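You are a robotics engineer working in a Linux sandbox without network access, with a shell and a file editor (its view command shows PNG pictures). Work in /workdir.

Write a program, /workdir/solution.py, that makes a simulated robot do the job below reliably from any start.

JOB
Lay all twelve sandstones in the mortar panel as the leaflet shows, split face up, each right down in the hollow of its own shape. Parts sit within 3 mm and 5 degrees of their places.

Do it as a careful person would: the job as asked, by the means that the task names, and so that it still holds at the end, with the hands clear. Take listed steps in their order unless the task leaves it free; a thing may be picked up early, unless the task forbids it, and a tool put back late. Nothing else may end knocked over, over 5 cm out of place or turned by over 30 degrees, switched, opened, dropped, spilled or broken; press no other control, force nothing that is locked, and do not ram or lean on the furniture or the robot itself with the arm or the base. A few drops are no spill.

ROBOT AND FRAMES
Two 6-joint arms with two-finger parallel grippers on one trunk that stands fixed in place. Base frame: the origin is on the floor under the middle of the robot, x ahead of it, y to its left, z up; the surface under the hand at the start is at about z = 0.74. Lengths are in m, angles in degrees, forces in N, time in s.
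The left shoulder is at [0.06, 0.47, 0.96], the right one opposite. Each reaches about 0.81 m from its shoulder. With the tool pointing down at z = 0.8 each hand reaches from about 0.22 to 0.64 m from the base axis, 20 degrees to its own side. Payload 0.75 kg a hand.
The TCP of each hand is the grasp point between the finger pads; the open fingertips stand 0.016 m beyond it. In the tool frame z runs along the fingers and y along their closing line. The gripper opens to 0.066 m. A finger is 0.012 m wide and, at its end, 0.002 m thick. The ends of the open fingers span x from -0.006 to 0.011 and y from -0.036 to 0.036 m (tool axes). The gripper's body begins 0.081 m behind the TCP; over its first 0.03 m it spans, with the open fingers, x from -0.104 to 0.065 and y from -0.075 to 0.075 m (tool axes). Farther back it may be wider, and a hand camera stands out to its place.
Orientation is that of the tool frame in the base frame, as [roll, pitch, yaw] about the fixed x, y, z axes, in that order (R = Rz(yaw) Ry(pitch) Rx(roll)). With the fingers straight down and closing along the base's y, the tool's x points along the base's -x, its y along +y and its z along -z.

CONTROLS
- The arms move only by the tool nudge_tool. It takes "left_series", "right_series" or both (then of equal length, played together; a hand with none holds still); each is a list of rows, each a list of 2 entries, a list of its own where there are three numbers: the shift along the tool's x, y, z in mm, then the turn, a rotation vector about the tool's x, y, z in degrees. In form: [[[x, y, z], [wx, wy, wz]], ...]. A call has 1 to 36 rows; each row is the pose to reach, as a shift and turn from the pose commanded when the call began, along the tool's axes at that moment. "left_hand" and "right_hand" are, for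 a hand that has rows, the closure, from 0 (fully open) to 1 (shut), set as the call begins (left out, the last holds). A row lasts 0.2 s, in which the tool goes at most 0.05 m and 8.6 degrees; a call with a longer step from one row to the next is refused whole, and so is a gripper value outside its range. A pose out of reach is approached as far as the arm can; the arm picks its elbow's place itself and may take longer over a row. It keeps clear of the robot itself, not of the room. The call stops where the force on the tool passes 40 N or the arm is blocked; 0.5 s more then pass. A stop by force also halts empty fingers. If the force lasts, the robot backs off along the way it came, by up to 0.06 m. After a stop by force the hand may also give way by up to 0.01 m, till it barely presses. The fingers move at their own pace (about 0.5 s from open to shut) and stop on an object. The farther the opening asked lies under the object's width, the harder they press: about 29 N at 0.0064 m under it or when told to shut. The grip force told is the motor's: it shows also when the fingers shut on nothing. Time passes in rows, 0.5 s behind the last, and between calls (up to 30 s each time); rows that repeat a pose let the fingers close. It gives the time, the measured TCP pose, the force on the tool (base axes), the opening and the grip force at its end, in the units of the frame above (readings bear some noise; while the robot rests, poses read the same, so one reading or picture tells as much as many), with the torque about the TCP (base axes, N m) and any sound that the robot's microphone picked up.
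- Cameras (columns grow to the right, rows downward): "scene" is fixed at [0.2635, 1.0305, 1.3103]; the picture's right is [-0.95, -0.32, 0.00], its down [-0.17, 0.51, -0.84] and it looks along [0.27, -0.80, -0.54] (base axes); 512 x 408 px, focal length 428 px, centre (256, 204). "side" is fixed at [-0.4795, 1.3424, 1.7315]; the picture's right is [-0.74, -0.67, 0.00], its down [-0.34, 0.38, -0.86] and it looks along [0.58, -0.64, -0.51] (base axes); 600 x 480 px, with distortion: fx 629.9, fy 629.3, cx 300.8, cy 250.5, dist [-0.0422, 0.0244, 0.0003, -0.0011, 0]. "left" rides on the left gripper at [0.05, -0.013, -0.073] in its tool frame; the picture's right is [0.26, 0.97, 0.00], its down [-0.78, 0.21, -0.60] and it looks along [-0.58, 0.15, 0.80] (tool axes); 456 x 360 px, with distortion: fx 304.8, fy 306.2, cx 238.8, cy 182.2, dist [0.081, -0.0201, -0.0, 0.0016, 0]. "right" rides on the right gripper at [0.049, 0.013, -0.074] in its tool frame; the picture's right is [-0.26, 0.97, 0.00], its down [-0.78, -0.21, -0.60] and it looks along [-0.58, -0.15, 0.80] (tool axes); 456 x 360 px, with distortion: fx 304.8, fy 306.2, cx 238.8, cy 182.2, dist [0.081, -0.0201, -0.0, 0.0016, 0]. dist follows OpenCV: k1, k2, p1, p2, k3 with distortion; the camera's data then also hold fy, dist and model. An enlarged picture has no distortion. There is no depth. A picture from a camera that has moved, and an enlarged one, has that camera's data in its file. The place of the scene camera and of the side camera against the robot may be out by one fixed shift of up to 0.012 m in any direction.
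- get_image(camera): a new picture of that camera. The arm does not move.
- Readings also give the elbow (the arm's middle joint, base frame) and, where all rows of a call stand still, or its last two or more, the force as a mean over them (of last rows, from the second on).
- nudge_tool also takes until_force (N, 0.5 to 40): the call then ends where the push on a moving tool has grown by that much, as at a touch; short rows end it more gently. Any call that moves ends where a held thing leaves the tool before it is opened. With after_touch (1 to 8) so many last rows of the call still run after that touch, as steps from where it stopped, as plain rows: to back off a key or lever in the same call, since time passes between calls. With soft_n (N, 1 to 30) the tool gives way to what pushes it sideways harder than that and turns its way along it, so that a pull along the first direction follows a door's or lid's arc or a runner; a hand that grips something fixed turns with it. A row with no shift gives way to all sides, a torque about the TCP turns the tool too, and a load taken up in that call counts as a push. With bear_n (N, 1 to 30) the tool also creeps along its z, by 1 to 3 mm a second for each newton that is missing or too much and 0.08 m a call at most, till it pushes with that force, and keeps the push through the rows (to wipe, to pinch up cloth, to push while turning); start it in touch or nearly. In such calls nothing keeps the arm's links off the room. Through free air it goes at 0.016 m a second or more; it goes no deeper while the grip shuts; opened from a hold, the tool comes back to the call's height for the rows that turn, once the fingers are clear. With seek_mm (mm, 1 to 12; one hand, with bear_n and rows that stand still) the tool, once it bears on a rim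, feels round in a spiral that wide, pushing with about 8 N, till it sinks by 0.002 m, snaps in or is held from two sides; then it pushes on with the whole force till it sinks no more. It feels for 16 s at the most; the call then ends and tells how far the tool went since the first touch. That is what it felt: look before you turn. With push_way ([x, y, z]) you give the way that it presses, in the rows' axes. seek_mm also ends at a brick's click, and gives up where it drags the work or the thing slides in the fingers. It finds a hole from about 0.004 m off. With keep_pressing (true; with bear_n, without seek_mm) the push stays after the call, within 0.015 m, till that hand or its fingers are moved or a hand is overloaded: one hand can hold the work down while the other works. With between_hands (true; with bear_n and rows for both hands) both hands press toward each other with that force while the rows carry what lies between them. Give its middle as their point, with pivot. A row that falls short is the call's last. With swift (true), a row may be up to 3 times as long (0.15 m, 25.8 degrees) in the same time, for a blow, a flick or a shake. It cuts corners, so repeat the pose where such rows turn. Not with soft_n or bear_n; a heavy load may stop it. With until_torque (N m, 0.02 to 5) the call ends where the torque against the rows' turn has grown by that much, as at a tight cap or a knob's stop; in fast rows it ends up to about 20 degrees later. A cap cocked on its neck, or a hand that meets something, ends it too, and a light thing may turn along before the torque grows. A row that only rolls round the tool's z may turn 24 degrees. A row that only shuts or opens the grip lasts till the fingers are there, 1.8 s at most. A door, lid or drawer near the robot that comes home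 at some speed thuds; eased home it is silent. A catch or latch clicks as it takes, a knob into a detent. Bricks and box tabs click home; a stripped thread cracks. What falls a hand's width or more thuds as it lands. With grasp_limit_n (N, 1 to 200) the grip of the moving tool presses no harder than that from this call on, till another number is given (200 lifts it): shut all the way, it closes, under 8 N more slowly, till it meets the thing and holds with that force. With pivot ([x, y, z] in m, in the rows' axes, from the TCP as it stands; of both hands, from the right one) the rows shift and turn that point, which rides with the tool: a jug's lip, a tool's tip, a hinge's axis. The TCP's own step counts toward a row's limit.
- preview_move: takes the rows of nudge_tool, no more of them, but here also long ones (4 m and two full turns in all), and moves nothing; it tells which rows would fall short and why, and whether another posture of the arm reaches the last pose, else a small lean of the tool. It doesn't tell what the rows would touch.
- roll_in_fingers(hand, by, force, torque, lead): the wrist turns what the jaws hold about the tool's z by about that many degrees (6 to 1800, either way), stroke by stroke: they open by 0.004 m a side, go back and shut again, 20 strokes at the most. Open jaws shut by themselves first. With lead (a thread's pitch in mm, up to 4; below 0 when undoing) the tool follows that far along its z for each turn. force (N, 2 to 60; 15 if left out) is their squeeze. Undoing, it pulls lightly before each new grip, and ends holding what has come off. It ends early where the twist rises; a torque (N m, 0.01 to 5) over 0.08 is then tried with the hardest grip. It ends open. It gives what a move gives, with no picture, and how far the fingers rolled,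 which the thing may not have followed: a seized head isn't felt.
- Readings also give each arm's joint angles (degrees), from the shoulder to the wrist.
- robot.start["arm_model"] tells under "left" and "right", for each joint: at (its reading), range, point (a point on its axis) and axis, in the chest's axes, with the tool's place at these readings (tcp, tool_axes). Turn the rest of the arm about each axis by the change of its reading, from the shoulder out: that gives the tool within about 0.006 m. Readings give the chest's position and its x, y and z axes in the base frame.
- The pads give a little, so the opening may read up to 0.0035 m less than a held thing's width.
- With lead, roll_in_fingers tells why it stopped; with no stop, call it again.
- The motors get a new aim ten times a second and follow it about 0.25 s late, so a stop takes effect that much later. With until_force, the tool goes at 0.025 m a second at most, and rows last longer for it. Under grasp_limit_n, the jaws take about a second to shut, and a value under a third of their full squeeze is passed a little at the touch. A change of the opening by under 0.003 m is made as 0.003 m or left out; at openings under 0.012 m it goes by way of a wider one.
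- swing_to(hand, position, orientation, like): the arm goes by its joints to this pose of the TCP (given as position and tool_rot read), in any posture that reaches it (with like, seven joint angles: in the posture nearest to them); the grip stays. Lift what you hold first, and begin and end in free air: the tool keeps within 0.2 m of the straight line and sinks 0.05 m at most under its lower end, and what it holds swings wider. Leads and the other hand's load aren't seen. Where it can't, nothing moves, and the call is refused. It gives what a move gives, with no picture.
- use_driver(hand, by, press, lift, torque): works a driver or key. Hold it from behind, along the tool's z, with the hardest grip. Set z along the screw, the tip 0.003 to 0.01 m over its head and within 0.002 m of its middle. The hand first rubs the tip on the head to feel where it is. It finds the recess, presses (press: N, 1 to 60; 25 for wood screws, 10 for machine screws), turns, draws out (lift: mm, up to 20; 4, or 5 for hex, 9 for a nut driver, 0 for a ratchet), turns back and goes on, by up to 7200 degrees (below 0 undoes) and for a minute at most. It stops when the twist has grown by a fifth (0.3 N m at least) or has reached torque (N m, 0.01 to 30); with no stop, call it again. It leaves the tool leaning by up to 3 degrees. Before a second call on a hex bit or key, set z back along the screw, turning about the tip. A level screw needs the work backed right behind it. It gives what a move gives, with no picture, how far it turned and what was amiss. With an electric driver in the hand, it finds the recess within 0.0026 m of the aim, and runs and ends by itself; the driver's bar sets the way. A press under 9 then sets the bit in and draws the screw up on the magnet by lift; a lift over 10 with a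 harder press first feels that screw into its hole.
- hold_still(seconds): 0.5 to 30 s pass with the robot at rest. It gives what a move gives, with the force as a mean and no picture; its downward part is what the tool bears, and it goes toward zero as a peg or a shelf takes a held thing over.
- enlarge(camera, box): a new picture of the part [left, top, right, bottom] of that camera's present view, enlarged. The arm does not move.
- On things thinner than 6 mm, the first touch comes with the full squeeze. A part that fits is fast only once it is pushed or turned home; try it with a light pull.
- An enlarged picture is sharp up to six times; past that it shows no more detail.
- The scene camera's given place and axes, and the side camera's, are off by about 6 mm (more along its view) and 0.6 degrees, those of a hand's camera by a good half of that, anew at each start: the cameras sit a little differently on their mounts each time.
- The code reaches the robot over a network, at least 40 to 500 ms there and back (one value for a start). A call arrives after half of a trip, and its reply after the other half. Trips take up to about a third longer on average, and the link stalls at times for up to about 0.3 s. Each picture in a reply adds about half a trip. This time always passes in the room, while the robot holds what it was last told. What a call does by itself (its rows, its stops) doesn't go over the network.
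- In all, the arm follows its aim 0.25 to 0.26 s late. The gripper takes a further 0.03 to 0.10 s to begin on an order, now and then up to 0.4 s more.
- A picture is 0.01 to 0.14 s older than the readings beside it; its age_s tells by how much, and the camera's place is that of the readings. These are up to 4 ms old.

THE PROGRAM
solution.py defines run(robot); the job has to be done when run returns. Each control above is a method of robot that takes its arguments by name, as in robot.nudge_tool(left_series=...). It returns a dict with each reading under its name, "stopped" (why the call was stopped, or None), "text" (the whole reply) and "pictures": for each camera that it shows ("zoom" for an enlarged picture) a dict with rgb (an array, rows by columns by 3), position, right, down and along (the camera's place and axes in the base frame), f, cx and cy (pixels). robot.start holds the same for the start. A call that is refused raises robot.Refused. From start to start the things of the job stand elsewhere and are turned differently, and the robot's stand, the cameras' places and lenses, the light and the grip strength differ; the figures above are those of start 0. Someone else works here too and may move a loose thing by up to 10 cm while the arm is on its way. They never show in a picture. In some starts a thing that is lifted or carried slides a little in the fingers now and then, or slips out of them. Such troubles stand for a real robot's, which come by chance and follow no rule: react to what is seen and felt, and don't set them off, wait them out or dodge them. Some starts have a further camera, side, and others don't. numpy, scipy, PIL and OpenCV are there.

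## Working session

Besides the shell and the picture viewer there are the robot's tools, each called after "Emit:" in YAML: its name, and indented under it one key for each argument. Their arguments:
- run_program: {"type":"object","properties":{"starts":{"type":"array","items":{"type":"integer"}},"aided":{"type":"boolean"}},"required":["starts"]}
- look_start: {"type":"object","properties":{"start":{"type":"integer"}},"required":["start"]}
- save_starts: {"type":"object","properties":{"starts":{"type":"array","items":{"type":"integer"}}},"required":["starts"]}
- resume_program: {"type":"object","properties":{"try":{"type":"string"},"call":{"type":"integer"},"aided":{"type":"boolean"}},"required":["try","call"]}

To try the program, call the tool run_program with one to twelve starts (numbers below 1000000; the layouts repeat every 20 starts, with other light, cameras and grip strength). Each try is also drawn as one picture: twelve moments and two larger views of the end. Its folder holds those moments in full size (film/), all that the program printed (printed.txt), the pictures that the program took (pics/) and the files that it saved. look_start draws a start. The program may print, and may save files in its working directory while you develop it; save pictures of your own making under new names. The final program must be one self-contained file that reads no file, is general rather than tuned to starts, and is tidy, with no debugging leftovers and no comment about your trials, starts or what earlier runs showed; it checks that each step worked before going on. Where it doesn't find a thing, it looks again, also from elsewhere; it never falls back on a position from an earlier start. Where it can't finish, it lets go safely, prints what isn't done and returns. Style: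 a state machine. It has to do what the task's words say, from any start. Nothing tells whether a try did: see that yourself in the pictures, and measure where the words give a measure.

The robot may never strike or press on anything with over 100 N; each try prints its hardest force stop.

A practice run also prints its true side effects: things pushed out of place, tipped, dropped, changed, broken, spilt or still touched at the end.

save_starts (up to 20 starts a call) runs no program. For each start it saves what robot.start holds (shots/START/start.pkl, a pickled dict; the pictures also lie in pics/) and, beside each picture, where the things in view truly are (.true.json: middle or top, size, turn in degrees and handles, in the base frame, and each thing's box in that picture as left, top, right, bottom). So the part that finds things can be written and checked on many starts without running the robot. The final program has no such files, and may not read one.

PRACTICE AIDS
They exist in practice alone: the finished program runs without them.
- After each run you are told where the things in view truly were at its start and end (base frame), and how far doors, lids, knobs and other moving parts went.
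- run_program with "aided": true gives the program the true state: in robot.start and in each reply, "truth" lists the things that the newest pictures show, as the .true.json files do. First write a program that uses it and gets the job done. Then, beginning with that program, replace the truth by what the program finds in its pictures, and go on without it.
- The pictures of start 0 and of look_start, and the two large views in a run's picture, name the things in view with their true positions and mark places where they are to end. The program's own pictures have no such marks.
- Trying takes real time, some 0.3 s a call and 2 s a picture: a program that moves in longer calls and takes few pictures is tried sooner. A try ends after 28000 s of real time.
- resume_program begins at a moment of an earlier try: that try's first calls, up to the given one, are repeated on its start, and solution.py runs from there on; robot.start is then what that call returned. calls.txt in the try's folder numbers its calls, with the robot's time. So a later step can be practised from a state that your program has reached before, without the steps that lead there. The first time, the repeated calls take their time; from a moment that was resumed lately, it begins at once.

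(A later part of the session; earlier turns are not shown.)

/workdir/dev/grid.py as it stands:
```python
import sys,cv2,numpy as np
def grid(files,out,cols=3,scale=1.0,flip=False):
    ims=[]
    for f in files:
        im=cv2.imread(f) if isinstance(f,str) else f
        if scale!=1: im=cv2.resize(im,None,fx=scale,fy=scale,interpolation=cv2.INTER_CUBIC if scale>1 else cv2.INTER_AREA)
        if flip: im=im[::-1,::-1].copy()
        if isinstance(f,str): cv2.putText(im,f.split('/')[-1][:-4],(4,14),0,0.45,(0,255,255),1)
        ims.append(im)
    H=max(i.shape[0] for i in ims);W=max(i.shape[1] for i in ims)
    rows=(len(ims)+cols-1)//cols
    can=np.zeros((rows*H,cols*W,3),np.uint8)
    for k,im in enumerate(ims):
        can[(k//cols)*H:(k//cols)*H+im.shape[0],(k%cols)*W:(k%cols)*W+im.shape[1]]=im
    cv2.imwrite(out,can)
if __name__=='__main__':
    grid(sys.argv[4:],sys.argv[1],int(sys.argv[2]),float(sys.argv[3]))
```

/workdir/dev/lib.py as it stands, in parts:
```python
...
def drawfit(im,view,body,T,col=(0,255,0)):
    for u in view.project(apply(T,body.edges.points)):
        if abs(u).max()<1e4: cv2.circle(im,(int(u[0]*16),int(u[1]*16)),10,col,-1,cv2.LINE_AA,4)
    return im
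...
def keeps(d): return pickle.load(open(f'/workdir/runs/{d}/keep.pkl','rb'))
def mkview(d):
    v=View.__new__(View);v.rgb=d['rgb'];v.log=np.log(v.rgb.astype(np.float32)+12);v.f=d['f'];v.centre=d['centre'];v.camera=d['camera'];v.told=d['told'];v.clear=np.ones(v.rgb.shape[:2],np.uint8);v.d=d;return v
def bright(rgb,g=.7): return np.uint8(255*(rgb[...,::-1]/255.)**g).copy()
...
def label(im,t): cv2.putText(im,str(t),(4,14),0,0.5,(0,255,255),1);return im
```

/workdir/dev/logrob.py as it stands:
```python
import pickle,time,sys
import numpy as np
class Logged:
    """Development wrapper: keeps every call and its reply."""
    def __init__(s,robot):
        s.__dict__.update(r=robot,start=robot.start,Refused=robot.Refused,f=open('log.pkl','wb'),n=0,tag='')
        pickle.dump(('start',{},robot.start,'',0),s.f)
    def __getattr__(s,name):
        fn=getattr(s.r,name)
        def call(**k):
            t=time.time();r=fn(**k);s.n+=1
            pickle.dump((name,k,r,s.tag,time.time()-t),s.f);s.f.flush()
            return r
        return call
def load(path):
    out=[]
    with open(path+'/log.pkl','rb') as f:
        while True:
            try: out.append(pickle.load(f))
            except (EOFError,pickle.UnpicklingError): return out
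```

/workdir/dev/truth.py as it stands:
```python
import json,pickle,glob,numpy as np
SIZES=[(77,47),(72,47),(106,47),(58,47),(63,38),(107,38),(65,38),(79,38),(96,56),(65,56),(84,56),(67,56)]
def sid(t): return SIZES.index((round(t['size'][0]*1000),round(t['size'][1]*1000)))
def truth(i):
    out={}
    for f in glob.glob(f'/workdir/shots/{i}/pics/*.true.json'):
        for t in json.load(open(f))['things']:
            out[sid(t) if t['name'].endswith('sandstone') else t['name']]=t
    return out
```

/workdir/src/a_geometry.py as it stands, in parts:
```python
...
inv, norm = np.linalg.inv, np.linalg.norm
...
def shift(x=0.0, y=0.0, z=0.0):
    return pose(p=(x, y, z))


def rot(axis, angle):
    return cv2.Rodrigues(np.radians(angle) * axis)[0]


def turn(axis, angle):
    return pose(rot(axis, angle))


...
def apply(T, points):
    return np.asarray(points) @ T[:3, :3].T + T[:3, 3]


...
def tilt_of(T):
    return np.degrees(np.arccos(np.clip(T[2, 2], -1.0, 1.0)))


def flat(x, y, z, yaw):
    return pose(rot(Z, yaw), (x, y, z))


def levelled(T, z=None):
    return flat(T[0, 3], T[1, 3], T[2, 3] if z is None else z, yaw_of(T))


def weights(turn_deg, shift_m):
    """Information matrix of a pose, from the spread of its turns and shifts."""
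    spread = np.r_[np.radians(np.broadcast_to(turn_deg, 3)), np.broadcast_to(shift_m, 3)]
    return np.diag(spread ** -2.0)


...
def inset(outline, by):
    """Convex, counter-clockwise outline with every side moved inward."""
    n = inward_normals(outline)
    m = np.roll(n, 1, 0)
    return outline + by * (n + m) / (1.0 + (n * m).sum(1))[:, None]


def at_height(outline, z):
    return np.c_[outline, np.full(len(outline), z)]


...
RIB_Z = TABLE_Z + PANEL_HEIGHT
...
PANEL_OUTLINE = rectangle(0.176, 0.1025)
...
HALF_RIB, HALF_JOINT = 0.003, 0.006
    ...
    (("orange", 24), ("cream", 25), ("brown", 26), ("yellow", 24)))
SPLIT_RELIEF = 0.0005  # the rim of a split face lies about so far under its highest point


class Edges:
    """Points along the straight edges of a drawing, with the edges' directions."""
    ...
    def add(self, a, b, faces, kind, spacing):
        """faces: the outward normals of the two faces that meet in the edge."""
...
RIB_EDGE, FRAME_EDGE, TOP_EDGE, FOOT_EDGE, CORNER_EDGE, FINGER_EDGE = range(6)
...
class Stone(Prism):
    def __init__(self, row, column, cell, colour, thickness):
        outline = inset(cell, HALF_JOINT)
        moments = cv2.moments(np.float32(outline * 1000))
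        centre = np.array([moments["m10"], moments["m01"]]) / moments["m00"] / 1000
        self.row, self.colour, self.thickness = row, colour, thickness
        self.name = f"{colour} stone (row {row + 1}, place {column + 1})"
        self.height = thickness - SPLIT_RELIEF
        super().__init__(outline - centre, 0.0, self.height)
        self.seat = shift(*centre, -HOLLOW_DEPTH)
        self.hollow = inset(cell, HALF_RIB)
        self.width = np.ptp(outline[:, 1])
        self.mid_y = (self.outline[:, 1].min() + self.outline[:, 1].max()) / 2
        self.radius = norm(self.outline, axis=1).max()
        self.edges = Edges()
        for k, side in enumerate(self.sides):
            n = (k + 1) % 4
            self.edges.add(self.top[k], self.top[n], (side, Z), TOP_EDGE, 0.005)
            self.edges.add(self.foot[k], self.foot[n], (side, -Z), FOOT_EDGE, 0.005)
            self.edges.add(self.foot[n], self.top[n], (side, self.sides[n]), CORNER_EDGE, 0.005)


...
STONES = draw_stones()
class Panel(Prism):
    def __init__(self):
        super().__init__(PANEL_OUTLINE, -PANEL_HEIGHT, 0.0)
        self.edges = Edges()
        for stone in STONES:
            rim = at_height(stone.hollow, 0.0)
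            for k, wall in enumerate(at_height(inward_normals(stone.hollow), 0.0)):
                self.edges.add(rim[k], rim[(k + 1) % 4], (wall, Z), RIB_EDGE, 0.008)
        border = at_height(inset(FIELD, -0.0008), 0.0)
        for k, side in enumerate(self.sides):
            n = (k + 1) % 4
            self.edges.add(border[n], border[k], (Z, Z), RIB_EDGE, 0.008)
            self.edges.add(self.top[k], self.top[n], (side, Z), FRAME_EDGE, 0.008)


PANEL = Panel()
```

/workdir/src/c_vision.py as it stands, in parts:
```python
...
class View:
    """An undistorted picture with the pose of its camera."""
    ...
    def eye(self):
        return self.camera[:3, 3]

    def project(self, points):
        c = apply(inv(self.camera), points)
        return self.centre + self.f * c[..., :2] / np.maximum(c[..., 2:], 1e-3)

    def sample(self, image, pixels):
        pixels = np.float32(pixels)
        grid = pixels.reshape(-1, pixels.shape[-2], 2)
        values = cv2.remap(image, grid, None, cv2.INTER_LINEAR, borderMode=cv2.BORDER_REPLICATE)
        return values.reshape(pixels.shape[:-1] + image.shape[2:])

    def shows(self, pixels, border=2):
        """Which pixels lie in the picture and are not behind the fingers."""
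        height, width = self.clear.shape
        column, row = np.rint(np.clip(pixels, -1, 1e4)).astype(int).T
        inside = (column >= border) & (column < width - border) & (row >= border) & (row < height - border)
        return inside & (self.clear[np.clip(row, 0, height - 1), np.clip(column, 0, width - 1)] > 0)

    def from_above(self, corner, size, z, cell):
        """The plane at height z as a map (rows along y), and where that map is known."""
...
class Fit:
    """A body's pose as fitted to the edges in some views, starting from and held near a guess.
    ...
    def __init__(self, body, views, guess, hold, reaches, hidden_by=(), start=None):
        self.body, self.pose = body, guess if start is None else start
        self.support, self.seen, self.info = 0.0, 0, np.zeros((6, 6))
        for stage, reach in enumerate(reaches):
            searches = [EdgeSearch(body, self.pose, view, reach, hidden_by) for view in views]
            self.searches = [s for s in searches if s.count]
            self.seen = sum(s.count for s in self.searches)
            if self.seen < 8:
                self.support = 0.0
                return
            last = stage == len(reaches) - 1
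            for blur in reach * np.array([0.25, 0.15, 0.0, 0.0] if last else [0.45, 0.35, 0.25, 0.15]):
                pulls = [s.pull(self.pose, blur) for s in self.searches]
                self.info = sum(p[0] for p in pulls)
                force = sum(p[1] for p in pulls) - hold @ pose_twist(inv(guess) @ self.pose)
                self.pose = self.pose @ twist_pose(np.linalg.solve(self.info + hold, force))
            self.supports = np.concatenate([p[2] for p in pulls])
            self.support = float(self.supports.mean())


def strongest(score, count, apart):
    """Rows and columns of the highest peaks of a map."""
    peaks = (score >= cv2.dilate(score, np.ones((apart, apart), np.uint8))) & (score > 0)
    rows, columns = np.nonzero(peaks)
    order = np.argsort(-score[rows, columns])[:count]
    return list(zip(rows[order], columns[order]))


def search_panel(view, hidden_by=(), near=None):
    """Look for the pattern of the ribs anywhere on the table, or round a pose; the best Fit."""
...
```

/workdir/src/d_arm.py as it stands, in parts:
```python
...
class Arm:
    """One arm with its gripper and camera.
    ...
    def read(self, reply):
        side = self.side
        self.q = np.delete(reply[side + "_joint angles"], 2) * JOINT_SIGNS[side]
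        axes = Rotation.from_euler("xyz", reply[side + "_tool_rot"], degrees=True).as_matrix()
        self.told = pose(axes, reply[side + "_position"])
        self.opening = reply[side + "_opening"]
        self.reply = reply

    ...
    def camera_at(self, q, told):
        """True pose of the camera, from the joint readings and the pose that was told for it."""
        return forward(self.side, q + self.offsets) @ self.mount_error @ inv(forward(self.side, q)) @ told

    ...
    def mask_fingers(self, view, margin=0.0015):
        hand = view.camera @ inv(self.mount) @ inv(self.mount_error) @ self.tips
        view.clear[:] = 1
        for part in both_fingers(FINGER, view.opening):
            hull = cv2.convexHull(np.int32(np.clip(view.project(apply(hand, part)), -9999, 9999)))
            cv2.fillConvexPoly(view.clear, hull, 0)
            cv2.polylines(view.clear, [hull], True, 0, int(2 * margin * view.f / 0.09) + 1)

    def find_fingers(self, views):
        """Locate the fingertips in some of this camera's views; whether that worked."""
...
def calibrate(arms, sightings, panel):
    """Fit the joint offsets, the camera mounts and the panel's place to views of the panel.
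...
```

```bash
cd /workdir; cut -c1-150 runs/007_start7/notes.txt
```

```text
moved1   t4.0 [-0.17  0.3   0.31 -0.1  -0.38 -0.07] [-2.12 -1.39 -3.56]
hold     t5.3 [-0.17  0.3   0.41 -0.1  -0.28 -0.07] [-2.32 -1.09 -3.86]
hold     t6.7 [-0.17  0.3   0.41 -0.2  -0.28 -0.07] [-2.62 -0.79 -4.06]
hold     t8.5 [-0.17  0.3   0.41 -0.2  -0.28 -0.07] [-2.82 -0.59 -4.36]
hold     t11.3 [-0.17  0.4   0.51 -0.2  -0.28 -0.07] [-3.32 -0.29 -4.76]
hold     t16.2 [-0.07  0.4   0.51 -0.2  -0.28  0.03] [-3.42  0.21 -5.36]
hold     t25.0 [-0.07  0.5   0.61 -0.1  -0.18  0.03] [-3.62  1.01 -6.06]
moved-1  t27.4 [0.23 1.9  0.61 0.2  0.42 0.43] [ -5.95   5.68 -18.26]
hold     t28.8 [0.23 1.9  0.61 0.2  0.42 0.43] [ -5.65   5.28 -17.66]
hold     t30.1 [0.13 1.9  0.51 0.2  0.42 0.43] [ -5.45   4.98 -17.26]
hold     t32.0 [0.13 1.8  0.51 0.2  0.42 0.43] [ -5.15   4.88 -16.56]
hold     t34.8 [0.13 1.8  0.41 0.2  0.42 0.33] [ -4.85   4.38 -15.66]
hold     t39.6 [0.13 1.7  0.31 0.2  0.42 0.33] [ -4.15   3.88 -14.76]
hold     t48.5 [0.03 1.6  0.21 0.2  0.42 0.33] [ -3.85   3.28 -13.26]
moved1   t50.9 [-0.37  0.5  -0.19  0.1   0.02 -0.37] [-1.22 -2.59 -3.06]
rows     t52.0 [-0.37  0.5  -0.19  0.1   0.02 -0.37] [-1.42 -2.39 -3.26]
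rows     t53.0 [-0.37  0.5  -0.09  0.1   0.02 -0.37] [-1.52 -2.19 -3.46]
rows     t54.5 [-0.37  0.5  -0.09  0.1   0.02 -0.37] [-2.02 -1.89 -3.86]
rows     t56.9 [-0.37  0.6   0.01  0.1   0.02 -0.37] [-2.32 -1.59 -4.26]
rows     t61.3 [-0.37  0.6   0.01  0.1   0.02 -0.37] [-2.32 -0.89 -4.76]
rows     t69.4 [-0.27  0.7   0.11  0.1   0.02 -0.27] [-2.52 -0.19 -5.66]
moved-1  t71.8 [0.33 1.8  0.91 0.3  0.22 0.53] [ -5.85   7.38 -18.46]
rows     t72.9 [ 0.33  1.8   0.91 -0.    0.22  0.33] [ -5.85   6.48 -18.26]
rows     t73.9 [ 0.33  1.8   0.81 -0.    0.22  0.33] [ -5.65   6.38 -17.86]
rows     t75.3 [ 0.33  1.7   0.81 -0.    0.22  0.33] [ -5.75   6.28 -17.36]
rows     t77.8 [ 0.33  1.7   0.71 -0.    0.22  0.33] [ -5.15   5.68 -16.66]
rows     t82.2 [ 0.23  1.6   0.61 -0.    0.22  0.33] [ -4.85   5.28 -15.66]
rows     t90.3 [ 0.23  1.5   0.41 -0.    0.22  0.23] [ -3.95   4.58 -14.06]
step 5 0.4 [ 0.23  1.5   0.41 -0.   -0.18  0.23] [ 0.23  1.4   0.51 -0.   -0.18  0.23]
step 5 0.4 [ 0.23  1.4   0.51 -0.   -0.18  0.23] [ 0.23  1.4   0.51 -0.   -0.18  0.23]
step 5 0.4 [ 0.23  1.4   0.51 -0.   -0.28  0.23] [ 0.23  1.4   0.51 -0.   -0.18  0.23]
step 5 -0.4 [ 0.13  1.3   0.51 -0.    0.12  0.23] [ 0.13  1.3   0.51 -0.    0.12  0.23]
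step 5 -0.4 [ 0.13  1.3   0.51 -0.   -0.08  0.23] [ 0.13  1.3   0.51  0.1  -0.08  0.23]
step 5 -0.4 [0.13 1.3  0.51 0.1  0.32 0.23] [0.13 1.3  0.51 0.1  0.32 0.23]
step 5 -0.4 [ 0.13  1.3   0.51  0.1  -0.08  0.23] [ 0.13  1.2   0.51  0.1  -0.18  0.23]
step 4 0.4 [ 0.13  1.2   0.51 -0.3  -0.08  0.23] [ 0.13  1.2   0.51 -0.3  -0.08  0.23]
step 4 0.4 [ 0.13  1.2   0.51 -0.2   0.22  0.13] [ 0.13  1.2   0.51 -0.2   0.22  0.13]
step 4 0.4 [ 0.13  1.2   0.51 -0.   -0.18 -0.07] [ 0.13  1.2   0.51 -0.   -0.28 -0.07]
step 4 -0.4 [ 0.13  1.2   0.51 -0.   -0.28 -0.07] [ 0.13  1.2   0.51 -0.   -0.28 -0.07]
step 4 -0.4 [ 0.03  1.1   0.51  0.3  -0.18 -0.07] [ 0.03  1.1   0.51 -0.   -0.08 -0.07]
step 4 -0.4 [ 0.03  1.1   0.51 -0.    0.12 -0.07] [ 0.03  1.1   0.51 -0.    0.22 -0.07]
step 4 -0.4 [ 0.03  1.1   0.51  0.4   0.22 -0.07] [ 0.03  1.1   0.51  0.4   0.12 -0.07]
step 6 0.4 [ 0.03  1.1   0.51  0.1   0.22 -0.17] [ 0.03  1.1   0.51 -0.    0.22 -0.07]
step 6 0.4 [ 0.03  1.1   0.51 -0.    0.22 -0.47] [ 0.03  1.1   0.41 -0.    0.22 -0.47]
step 6 0.4 [ 0.03  1.1   0.41 -0.   -0.28 -0.17] [ 0.03  1.1   0.51 -0.   -0.28 -0.17]
step 6 -0.4 [ 0.03  1.1   0.51 -0.    0.42  0.23] [ 0.03  1.1   0.41 -0.    0.42  0.23]
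step 6 -0.4 [ 0.03  1.1   0.41 -0.   -0.08  0.53] [ 0.03  1.1   0.41 -0.   -0.08  0.53]
step 6 -0.4 [ 0.03  1.1   0.51 -0.   -0.08  0.73] [ 0.03  1.1   0.41 -0.   -0.08  0.73]
step 6 -0.4 [ 0.03  1.1   0.41 -0.   -0.18  0.33] [ 0.03  1.    0.51 -0.   -0.18  0.33]
step 1 0.4 [-0.37  1.    0.51 -0.   -0.18  0.33] [-0.27  1.    0.51 -0.   -0.18  0.33]
step 1 0.4 [-0.27  1.    0.51 -0.   -0.08  0.33] [-0.27  1.    0.51 -0.   -0.08  0.33]
step 1 0.4 [-0.37  1.    0.51 -0.   -0.08  0.23] [-0.37  1.    0.51 -0.   -0.08  0.23]
step 1 -0.4 [ 0.03  1.    0.51 -0.   -0.18  0.03] [ 0.03  1.    0.51 -0.   -0.18  0.03]
step 1 -0.4 [ 0.33  1.    0.51 -0.   -0.18  0.03] [ 0.23  1.    0.51 -0.   -0.18  0.03]
step 1 -0.4 [ 0.33  1.    0.51 -0.   -0.18  0.03] [ 0.23  1.    0.51 -0.   -0.18  0.03]
step 1 -0.4 [ 0.33  1.    0.61 -0.   -0.18  0.03] [ 0.33  1.    0.61 -0.   -0.18  0.03]
step 3 0.4 [ 0.33  1.    0.21 -0.    0.12  0.03] [ 0.33  1.    0.21 -0.    0.12  0.03]
step 3 0.4 [ 0.33  1.    0.01 -0.    0.02  0.03] [ 0.33  1.    0.11 -0.    0.02  0.03]
step 3 0.4 [ 0.33  1.    0.11 -0.   -0.18  0.03] [ 0.33  1.    0.21 -0.   -0.18  0.03]
step 3 -0.4 [ 0.23  1.    0.61 -0.    0.42  0.03] [ 0.23  1.    0.51 -0.    0.42  0.03]
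step 3 -0.4 [ 0.23  1.    0.61 -0.    0.32  0.03] [ 0.23  1.    0.41 -0.    0.42  0.03]
step 3 -0.4 [ 0.23  1.    0.81 -0.    0.32  0.03] [ 0.23  1.    0.71 -0.    0.32  0.03]
step 3 -0.4 [ 0.23  1.    0.81 -0.    0.42  0.03] [ 0.23  1.    0.71 -0.    0.32  0.03]
```

```bash
cd /workdir/dev; python - <<'E'
from lib import *
ims={t:[] for t in('hover','scene','laid')}
for tag,k in keeps('006_start0'):
    if tag in ims:
        v=mkview(k['v']);im=bright(v.rgb,.8)
        if tag!='scene' or len(ims[tag])%2: drawfit(im,v,STONES[k['k']],k['pose'])
        ims[tag].append(label(cv2.resize(im,(456,360)),tag))
grid(ims['hover']+ims['scene']+ims['laid'],'/workdir/view/a.png',4,.95)
E
```

```text
(no output)
```

View /workdir/view/a.png

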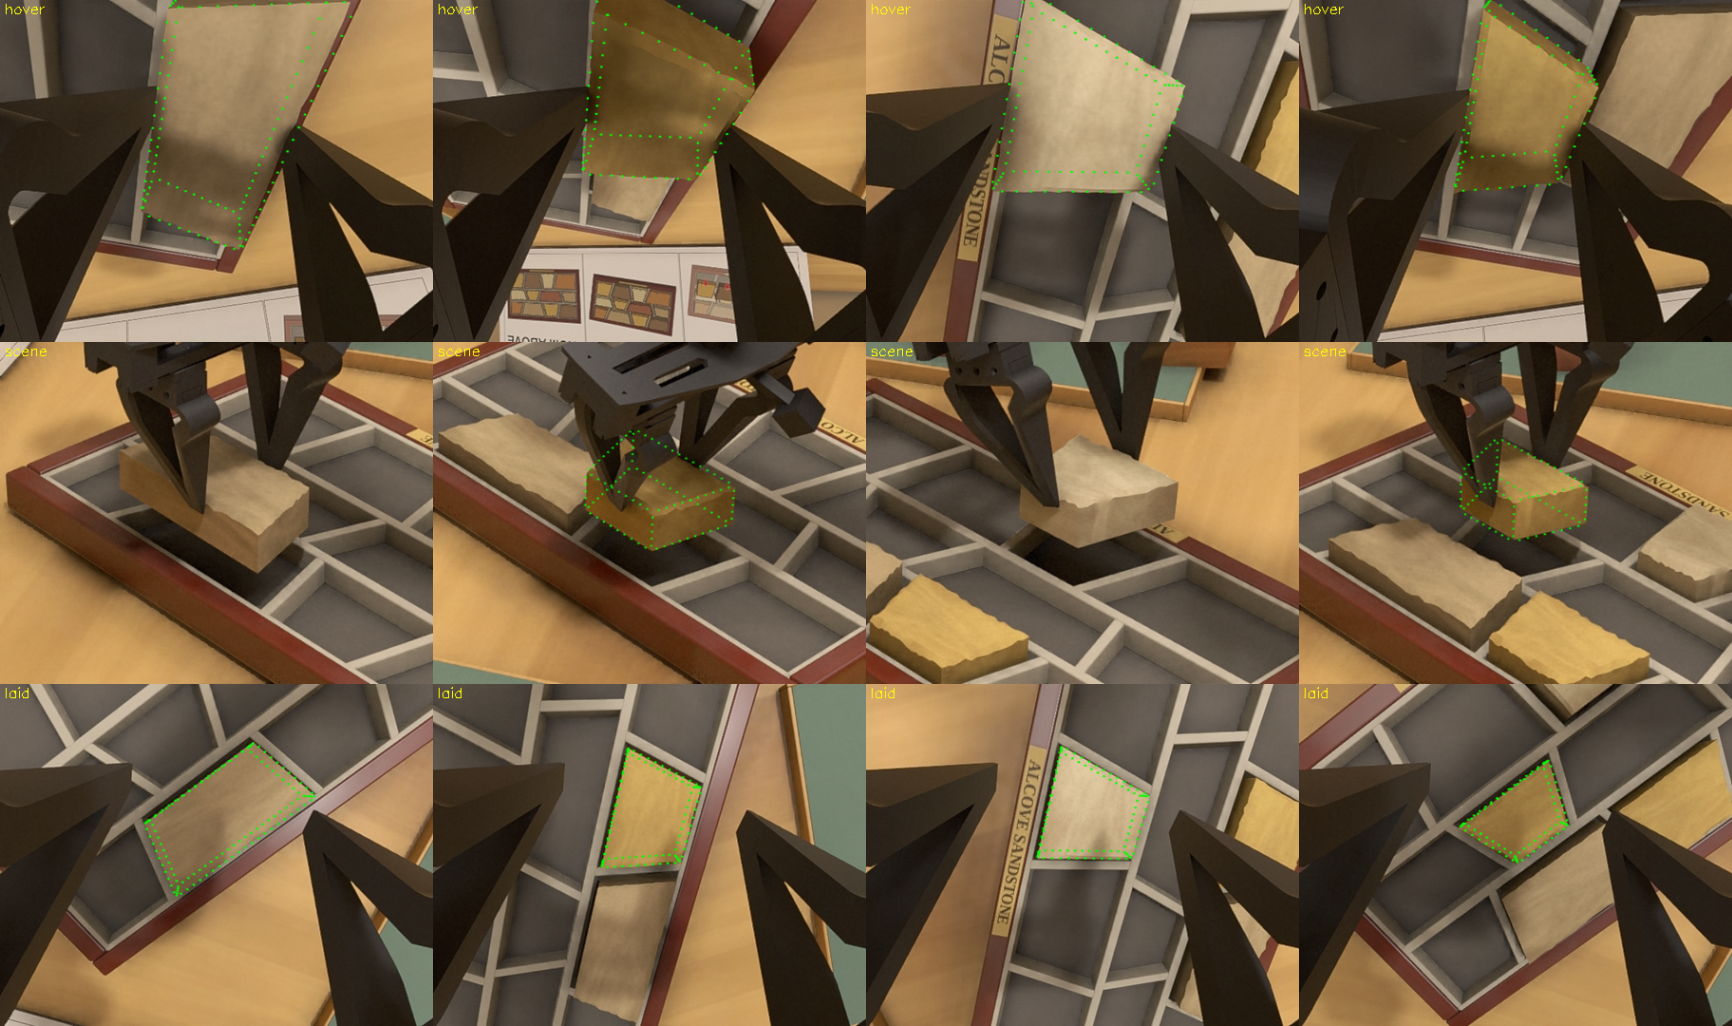

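```bash
cd /workdir; python - <<'E'
p='src/a_geometry.py';s=open(p).read()
s=s.replace('''SPLIT_RELIEF = 0.0005  # the rim of a split face lies about so far under its highest point
''','')
s=s.replace('''        self.row, self.colour, self.thickness = row, colour, thickness
''','''        self.row, self.colour, self.height = row, colour, thickness
''').replace('''        self.height = thickness - SPLIT_RELIEF
''','')
s=s.replace('''            self.edges.add(self.top[k], self.top[n], (side, Z), FRAME_EDGE, 0.008)
''','''            self.edges.add(self.top[k], self.top[n], (side, Z), FRAME_EDGE, 0.008)
            self.edges.add(self.foot[k], self.foot[n], (side, -Z), FOOT_EDGE, 0.012)
''')
s=s.replace('''def weights(''','''def about(point, T):
    """The motion T carried out about a point instead of the origin."""
    return shift(*point) @ T @ shift(*-np.asarray(point))


def weights(''')
s=s.replace('''        self.edges = Edges()
        for k, side in enumerate(self.sides):
            n = (k + 1) % 4
            self.edges.add(self.top[k], self.top[n], (side, Z), TOP_EDGE''','''        self.face = at_height(np.concatenate([self.outline * share for share in (0.2, 0.45, 0.7)]), thickness)
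        self.edges = Edges()
        for k, side in enumerate(self.sides):
            n = (k + 1) % 4
            self.edges.add(self.top[k], self.top[n], (side, Z), TOP_EDGE''')
open(p,'w').write(s)
p='src/c_vision.py';s=open(p).read()
s=s.replace('''            self.support = float(self.supports.mean())
''','''            self.support = float(self.supports.mean())

    @property
    def score(self):
        """The support, marked down where little of the body is in view."""
        return self.support * self.seen / (self.seen + 5.0)
''')
s=s.rstrip()+'''


def edge_maps(image, known):
    """For normals at 0, 6, 12 ... 174 degrees: how clearly an edge runs by each cell of a map."""
    grey = image.mean(2, keepdims=True)
    channels = np.concatenate([grey, 2.0 * (image - grey)], 2)
    channels = cv2.GaussianBlur(channels, (0, 0), 0.6) - cv2.GaussianBlur(channels, (0, 0), 3.0)
    dx, dy = (cv2.Sobel(channels, cv2.CV_32F, *order, scale=0.125) for order in ((1, 0), (0, 1)))
    xx, xy, yy = (cv2.GaussianBlur(v.sum(2), (0, 0), 0.8) for v in (dx * dx, dx * dy, dy * dy))
    known = cv2.erode(np.uint8(known), np.ones((3, 3), np.uint8))
    maps = []
    for angle in np.radians(np.arange(0, 180, 6)):
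        c, s = float(np.cos(angle)), float(np.sin(angle))
        across = xx * c * c + 2 * xy * c * s + yy * s * s
        clear = (across - 6.0 * (xx + yy - across)) / (xx + yy + 0.025 ** 2)
        maps.append(cv2.GaussianBlur(np.maximum(clear, 0.0) * known, (0, 0), 0.8))
    return maps


def stone_guesses(view, stones, z, count=3):
    """Where each stone's outline matches the edges in a view, if its split face is at height z."""
    cell, size, border = 0.002, 0.52, 32
    ray = view.camera[:3, :3] @ [0.0, -0.1, 1.0]
    corner = (view.eye + ray * (z - view.eye[2]) / min(ray[2], -0.3))[:2] - size / 2
    maps = edge_maps(*view.from_above(corner, (size, size), z, cell))
    n = maps[0].shape[0] - 2 * border
    for stone in stones:
        along = np.roll(stone.outline, -1, 0) - stone.outline
        points = (stone.outline[:, None] + np.linspace(0.1, 0.9, 5)[:, None] * along[:, None]).reshape(-1, 2)
        normals = np.repeat(np.degrees(np.arctan2(stone.sides[:, 1], stone.sides[:, 0])), 5)
        best, best_yaw = np.zeros((2, n, n), np.float32)
        for yaw in range(0, 360, 6):
            cells = np.rint(points @ rot(Z, yaw)[:2, :2].T / cell).astype(int) + border
            score = np.zeros((n, n), np.float32)
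            for (x, y), normal in zip(cells, np.rint((normals + yaw) / 6).astype(int) % 30):
                score += maps[normal][y:y + n, x:x + n]
            best_yaw[score > best] = yaw
            np.maximum(best, score, out=best)
        for row, column in strongest(best, count, 15):
            x, y = corner + (np.array([column, row]) + border) * cell
            if best[row, column] > 0.15 * len(points):
                yield stone, flat(x, y, z - stone.height, best_yaw[row, column])


LYING_FLAT, LYING_ANYHOW = weights((1.5, 1.5, 10.0), 0.012), weights(12.0, 0.012)


def fit_stone(stone, views, guess, hidden_by=(), tilts=False):
    """Fit a stone near a guess; with tilts, also try it leaning to each side."""
    reaches = (0.009, 0.006, 0.004, 0.002)
    fits = [Fit(stone, views, guess, LYING_FLAT if tilt_of(guess) < 4.0 else LYING_ANYHOW, reaches, hidden_by)]
    if tilts:
        level = levelled(fits[0].pose)
        starts = [level @ about(stone.height * Z, turn(axis, angle)) for axis in (X, Y) for angle in (-20, 20)]
        fits += [Fit(stone, views, T, LYING_ANYHOW, reaches, hidden_by) for T in (fits[0].pose, *starts)]
    return max(fits, key=lambda fit: fit.score - 0.03 * (fit is not fits[0]))


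def tint(view, points):
    """Red over green and green over blue of these points, against the grey of the ribs."""
    pixels = view.project(points)
    pixels = pixels[view.shows(pixels)]
    if len(pixels) < 3:
        return None
    return -np.diff(np.median(view.sample(view.log, pixels), axis=0) - view.grey)

'''
open(p,'w').write(s+'\n')
E
cd dev; cat > t_old.py <<'E'
# calibrated views from the 004 probes
from lib import *
class Fake: pass
def views004(s):
    L=load(f'/workdir/runs/004_start{s}');rb=Fake();rb.start=L[0][2];A={sd:Arm(rb,sd) for sd in('left','right')};V=[]
    tp=truth(s)['mortar panel'];P=flat(*tp['centre'][:2],RIB_Z,tp['yaw'])
    for n,k,r,tag,_ in L[1:]:
        if n!='enlarge': [a.read(r) for a in A.values()];continue
        a=A[tag[0]]
        if a.opening<.06: continue
        v=View(r['pictures']['zoom']);v.arm,v.q,v.opening,v.tag=a,a.q,a.opening,tag[1];a.mask_fingers(v,.005);V.append(v)
    S=[(v,search_panel(v,near=P)) for v in V if v.tag=='cal'];S=[x for x in S if x[1].support>.45]
    P,e=calibrate(list(A.values()),S,P)
    for a in A.values():
        a.find_fingers([v for v,f in S if v.arm is a])
        ribs=np.concatenate([at_height(inset(st.hollow,-HALF_RIB),0) for st in STONES]);g=[]
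        for v,f in S:
            if v.arm is a: u=v.project(apply(f.pose,ribs));g.append(v.sample(v.log,u[v.shows(u)]))
        a.grey=np.median(np.concatenate(g),0)
    for v in V: v.camera=v.arm.camera_at(v.q,v.told);v.arm.mask_fingers(v);v.grey=v.arm.grey;v.side=v.arm.side;del v.arm
    return P,[dict(v.__dict__) for v in V]
if __name__=='__main__':
    pickle.dump({s:views004(s) for s in(2,7,11,0)},open('/workdir/view/old.pkl','wb'))
E
python t_old.py; cat > t_search.py <<'E'
from lib import *
import time
D=pickle.load(open('/workdir/view/old.pkl','rb'));C={}
for s,(P,VV) in D.items():
    V=[]
    for d in VV: v=View.__new__(View);v.__dict__.update(d);V.append(v)
    tr=truth(s)
    for v in V:
        if isinstance(v.tag,str): continue
        k=v.tag;c=tr[k]['centre'];t=time.time();F=[]
        for st in STONES:
            for y in(0,180):
                for dy in ((0,) if st.radius>.043 else (0,90)):
                    f=fit_stone(st,[v],flat(c[0],c[1],c[2]-.012,tr[k]['yaw']+y+dy),tilts=tr[k]['tilt']>0 and dy==0);F.append((f.score,STONES.index(st),f))
        F.sort(key=lambda x:-x[0]);f=[x for x in F if x[1]==k][0][2]
        C.setdefault(STONES[k].colour,[]).append(tint(v,apply(f.pose,STONES[k].face)))
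        if F[0][1]!=k or F[0][0]-F[1][0]<.12 or tr[k]['tilt']>0: print(s,k,[(round(a,2),b) for a,b,_ in F[:3]],'tilt',tr[k]['tilt'],round(tilt_of(f.pose)))
    v=[v for v in V if v.tag=='cal'][0];C.setdefault('floor',[]).append(tint(v,apply(P,np.concatenate([apply(st.seat,st.face*[1,1,0]) for st in STONES]))))
    C.setdefault('wood',[]).append(tint(v,apply(P,at_height(inset(PANEL_OUTLINE,-.03),-.026))))
    for v in V:
        if v.tag!='over': continue
        t=time.time();G=list(stone_guesses(v,STONES,.774));t=time.time()-t;o=[]
        for k in range(12):
            u=v.project(np.array([tr[k]['centre']]))
            if v.shows(u,25)[0] and norm(tr[k]['centre']-v.eye)<.5:
                g=[T for st,T in G if st is STONES[k] and norm(T[:2,3]-tr[k]['centre'][:2])<.02];o.append((k,round(fit_stone(STONES[k],[v],g[0],tilts=True).score,2) if g else None))
        print('  over',s,v.side,'%.1fs'%t,len(G),o)
for c,x in C.items(): x=np.array([a for a in x if a is not None]);print(c,len(x),x.mean(0),x.std(0),x.min(0),x.max(0))
E
time python t_search.py
```

```text
2 1 [(0.78, 1), (0.75, 10), (0.7, 6)] tilt 12 13
2 7 [(0.64, 7), (0.52, 7), (0.52, 6)] tilt 0 2
2 9 [(0.64, 9), (0.62, 3), (0.58, 9)] tilt 0 2
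2 11 [(0.77, 11), (0.69, 3), (0.63, 0)] tilt 0 0
2 0 [(0.77, 0), (0.69, 8), (0.62, 7)] tilt 0 1
2 3 [(0.79, 3), (0.73, 11), (0.64, 3)] tilt 0 1
2 4 [(0.75, 4), (0.64, 6), (0.59, 7)] tilt 0 2
2 10 [(0.71, 10), (0.67, 1), (0.6, 9)] tilt 0 1
  over 2 left 0.2s 36 [(2, 0.84), (7, 0.8), (9, None), (11, 0.79)]
  over 2 left 0.2s 36 [(1, None), (2, 0.81), (7, None), (9, 0.68), (11, 0.76)]
  over 2 right 0.2s 36 [(0, 0.61), (3, 0.8), (4, 0.8), (5, 0.73), (8, 0.79), (10, None)]
  over 2 right 0.2s 36 [(0, 0.6), (3, 0.8), (4, 0.75), (5, 0.7), (10, None)]
7 1 [(0.76, 1), (0.67, 10), (0.66, 2)] tilt 21 18
7 2 [(0.81, 2), (0.69, 5), (0.6, 5)] tilt 0 1
7 6 [(0.8, 6), (0.67, 1), (0.62, 4)] tilt 16 14
7 7 [(0.69, 7), (0.67, 0), (0.6, 4)] tilt 0 1
7 11 [(0.68, 11), (0.61, 4), (0.59, 9)] tilt 16 16
7 0 [(0.7, 6), (0.69, 4), (0.67, 11)] tilt 17 16
7 3 [(0.76, 3), (0.69, 11), (0.67, 1)] tilt 0 2
7 5 [(0.81, 5), (0.75, 5), (0.72, 4)] tilt 0 0
7 8 [(0.82, 8), (0.77, 2), (0.76, 2)] tilt 0 1
7 10 [(0.75, 10), (0.7, 9), (0.69, 10)] tilt 0 2
  over 7 left 0.2s 36 [(1, 0.71), (2, 0.79), (6, None), (7, 0.78), (9, 0.8), (11, None)]
  over 7 left 0.2s 36 [(2, 0.81), (6, None), (7, 0.79), (9, 0.75)]
  over 7 right 0.2s 36 [(0, None), (3, 0.71), (4, 0.72), (5, 0.79), (8, None)]
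  over 7 right 0.2s 36 [(0, None), (3, 0.77), (4, 0.73), (5, 0.78), (8, None)]
11 1 [(0.79, 1), (0.75, 6), (0.67, 10)] tilt 13 13
11 6 [(0.7, 6), (0.62, 1), (0.58, 4)] tilt 0 2
11 9 [(0.58, 3), (0.56, 1), (0.55, 1)] tilt 0 0
11 11 [(0.75, 0), (0.71, 11), (0.67, 5)] tilt 0 1
11 0 [(0.69, 7), (0.68, 0), (0.67, 8)] tilt 0 1
11 3 [(0.77, 3), (0.72, 4), (0.71, 9)] tilt 0 1
11 4 [(0.8, 4), (0.73, 7), (0.71, 1)] tilt 0 1
11 5 [(0.81, 5), (0.76, 5), (0.73, 7)] tilt 0 0
11 10 [(0.76, 10), (0.66, 11), (0.65, 10)] tilt 0 2
  over 11 left 0.2s 36 [(2, 0.8), (6, 0.76), (7, 0.81), (9, 0.81), (11, None)]
  over 11 left 0.2s 36 [(1, None), (2, 0.79), (7, None), (9, 0.81), (11, 0.71)]
  over 11 right 0.2s 36 [(0, 0.7), (3, None), (4, 0.72), (5, 0.74), (8, 0.72)]
  over 11 right 0.2s 36 [(0, 0.71), (4, 0.72), (5, 0.77)]
0 6 [(0.77, 6), (0.66, 4), (0.6, 7)] tilt 0 0
0 11 [(0.64, 1), (0.64, 11), (0.63, 10)] tilt 17 16
0 0 [(0.77, 0), (0.74, 1), (0.7, 9)] tilt 0 1
0 4 [(0.75, 4), (0.72, 6), (0.69, 7)] tilt 0 1
0 5 [(0.82, 5), (0.72, 2), (0.72, 5)] tilt 0 0
0 8 [(0.82, 8), (0.75, 2), (0.65, 0)] tilt 0 1
0 10 [(0.73, 10), (0.7, 3), (0.69, 1)] tilt 14 13
  over 0 left 0.2s 36 [(1, 0.76), (2, 0.84), (6, None), (7, 0.79), (11, None)]
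  over 0 left 0.2s 36 [(1, 0.74), (2, 0.81), (7, None), (9, 0.77), (11, None)]
  over 0 right 0.2s 36 [(0, 0.78), (4, 0.72), (5, 0.76), (8, 0.8), (10, None)]
  over 0 right 0.2s 36 [(0, 0.74), (4, 0.7), (5, 0.77), (8, 0.8), (10, None)]
yellow 12 [0.17 0.48] [0.03 0.03] [0.09 0.41] [0.21 0.52]
beige 8 [0.1  0.21] [0.02 0.01] [0.08 0.19] [0.13 0.23]
cream 8 [0.06 0.16] [0.03 0.03] [-0.    0.12] [0.1  0.19]
brown 8 [0.18 0.22] [0.01 0.02] [0.17 0.18] [0.19 0.24]
orange 8 [0.32 0.42] [0.01 0.02] [0.31 0.39] [0.33 0.45]
red 4 [0.41 0.18] [0.01 0.01] [0.41 0.18] [0.43 0.19]
floor 4 [ 0.   -0.04] [0.01 0.02] [-0.   -0.06] [ 0.02 -0.02]/workdir/dev/t_search.py:28: RuntimeWarning: Mean of empty slice.
  for c,x in C.items(): x=np.array([a for a in x if a is not None]);print(c,len(x),x.mean(0),x.std(0),x.min(0),x.max(0))
numpy/_core/_methods.py:144: RuntimeWarning: invalid value encountered in scalar divide
  ret = ret.dtype.type(ret / rcount)
numpy/_core/_methods.py:222: RuntimeWarning: Degrees of freedom <= 0 for slice
  ret = _var(a, axis=axis, dtype=dtype, out=out, ddof=ddof,
numpy/_core/_methods.py:180: RuntimeWarning: invalid value encountered in divide
  arrmean = um.true_divide(arrmean, div, out=arrmean,
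numpy/_core/_methods.py:214: RuntimeWarning: invalid value encountered in scalar divide
  ret = ret.dtype.type(ret / rcount)
Traceback (most recent call last):
  File "/workdir/dev/t_search.py", line 28, in <module>
    for c,x in C.items(): x=np.array([a for a in x if a is not None]);print(c,len(x),x.mean(0),x.std(0),x.min(0),x.max(0))
                                                                                                        ~~~~~^^^
ValueError: zero-size array to reduction operation minimum which has no identity

real	0m25.989s
user	0m25.956s
sys	0m0.264s
```

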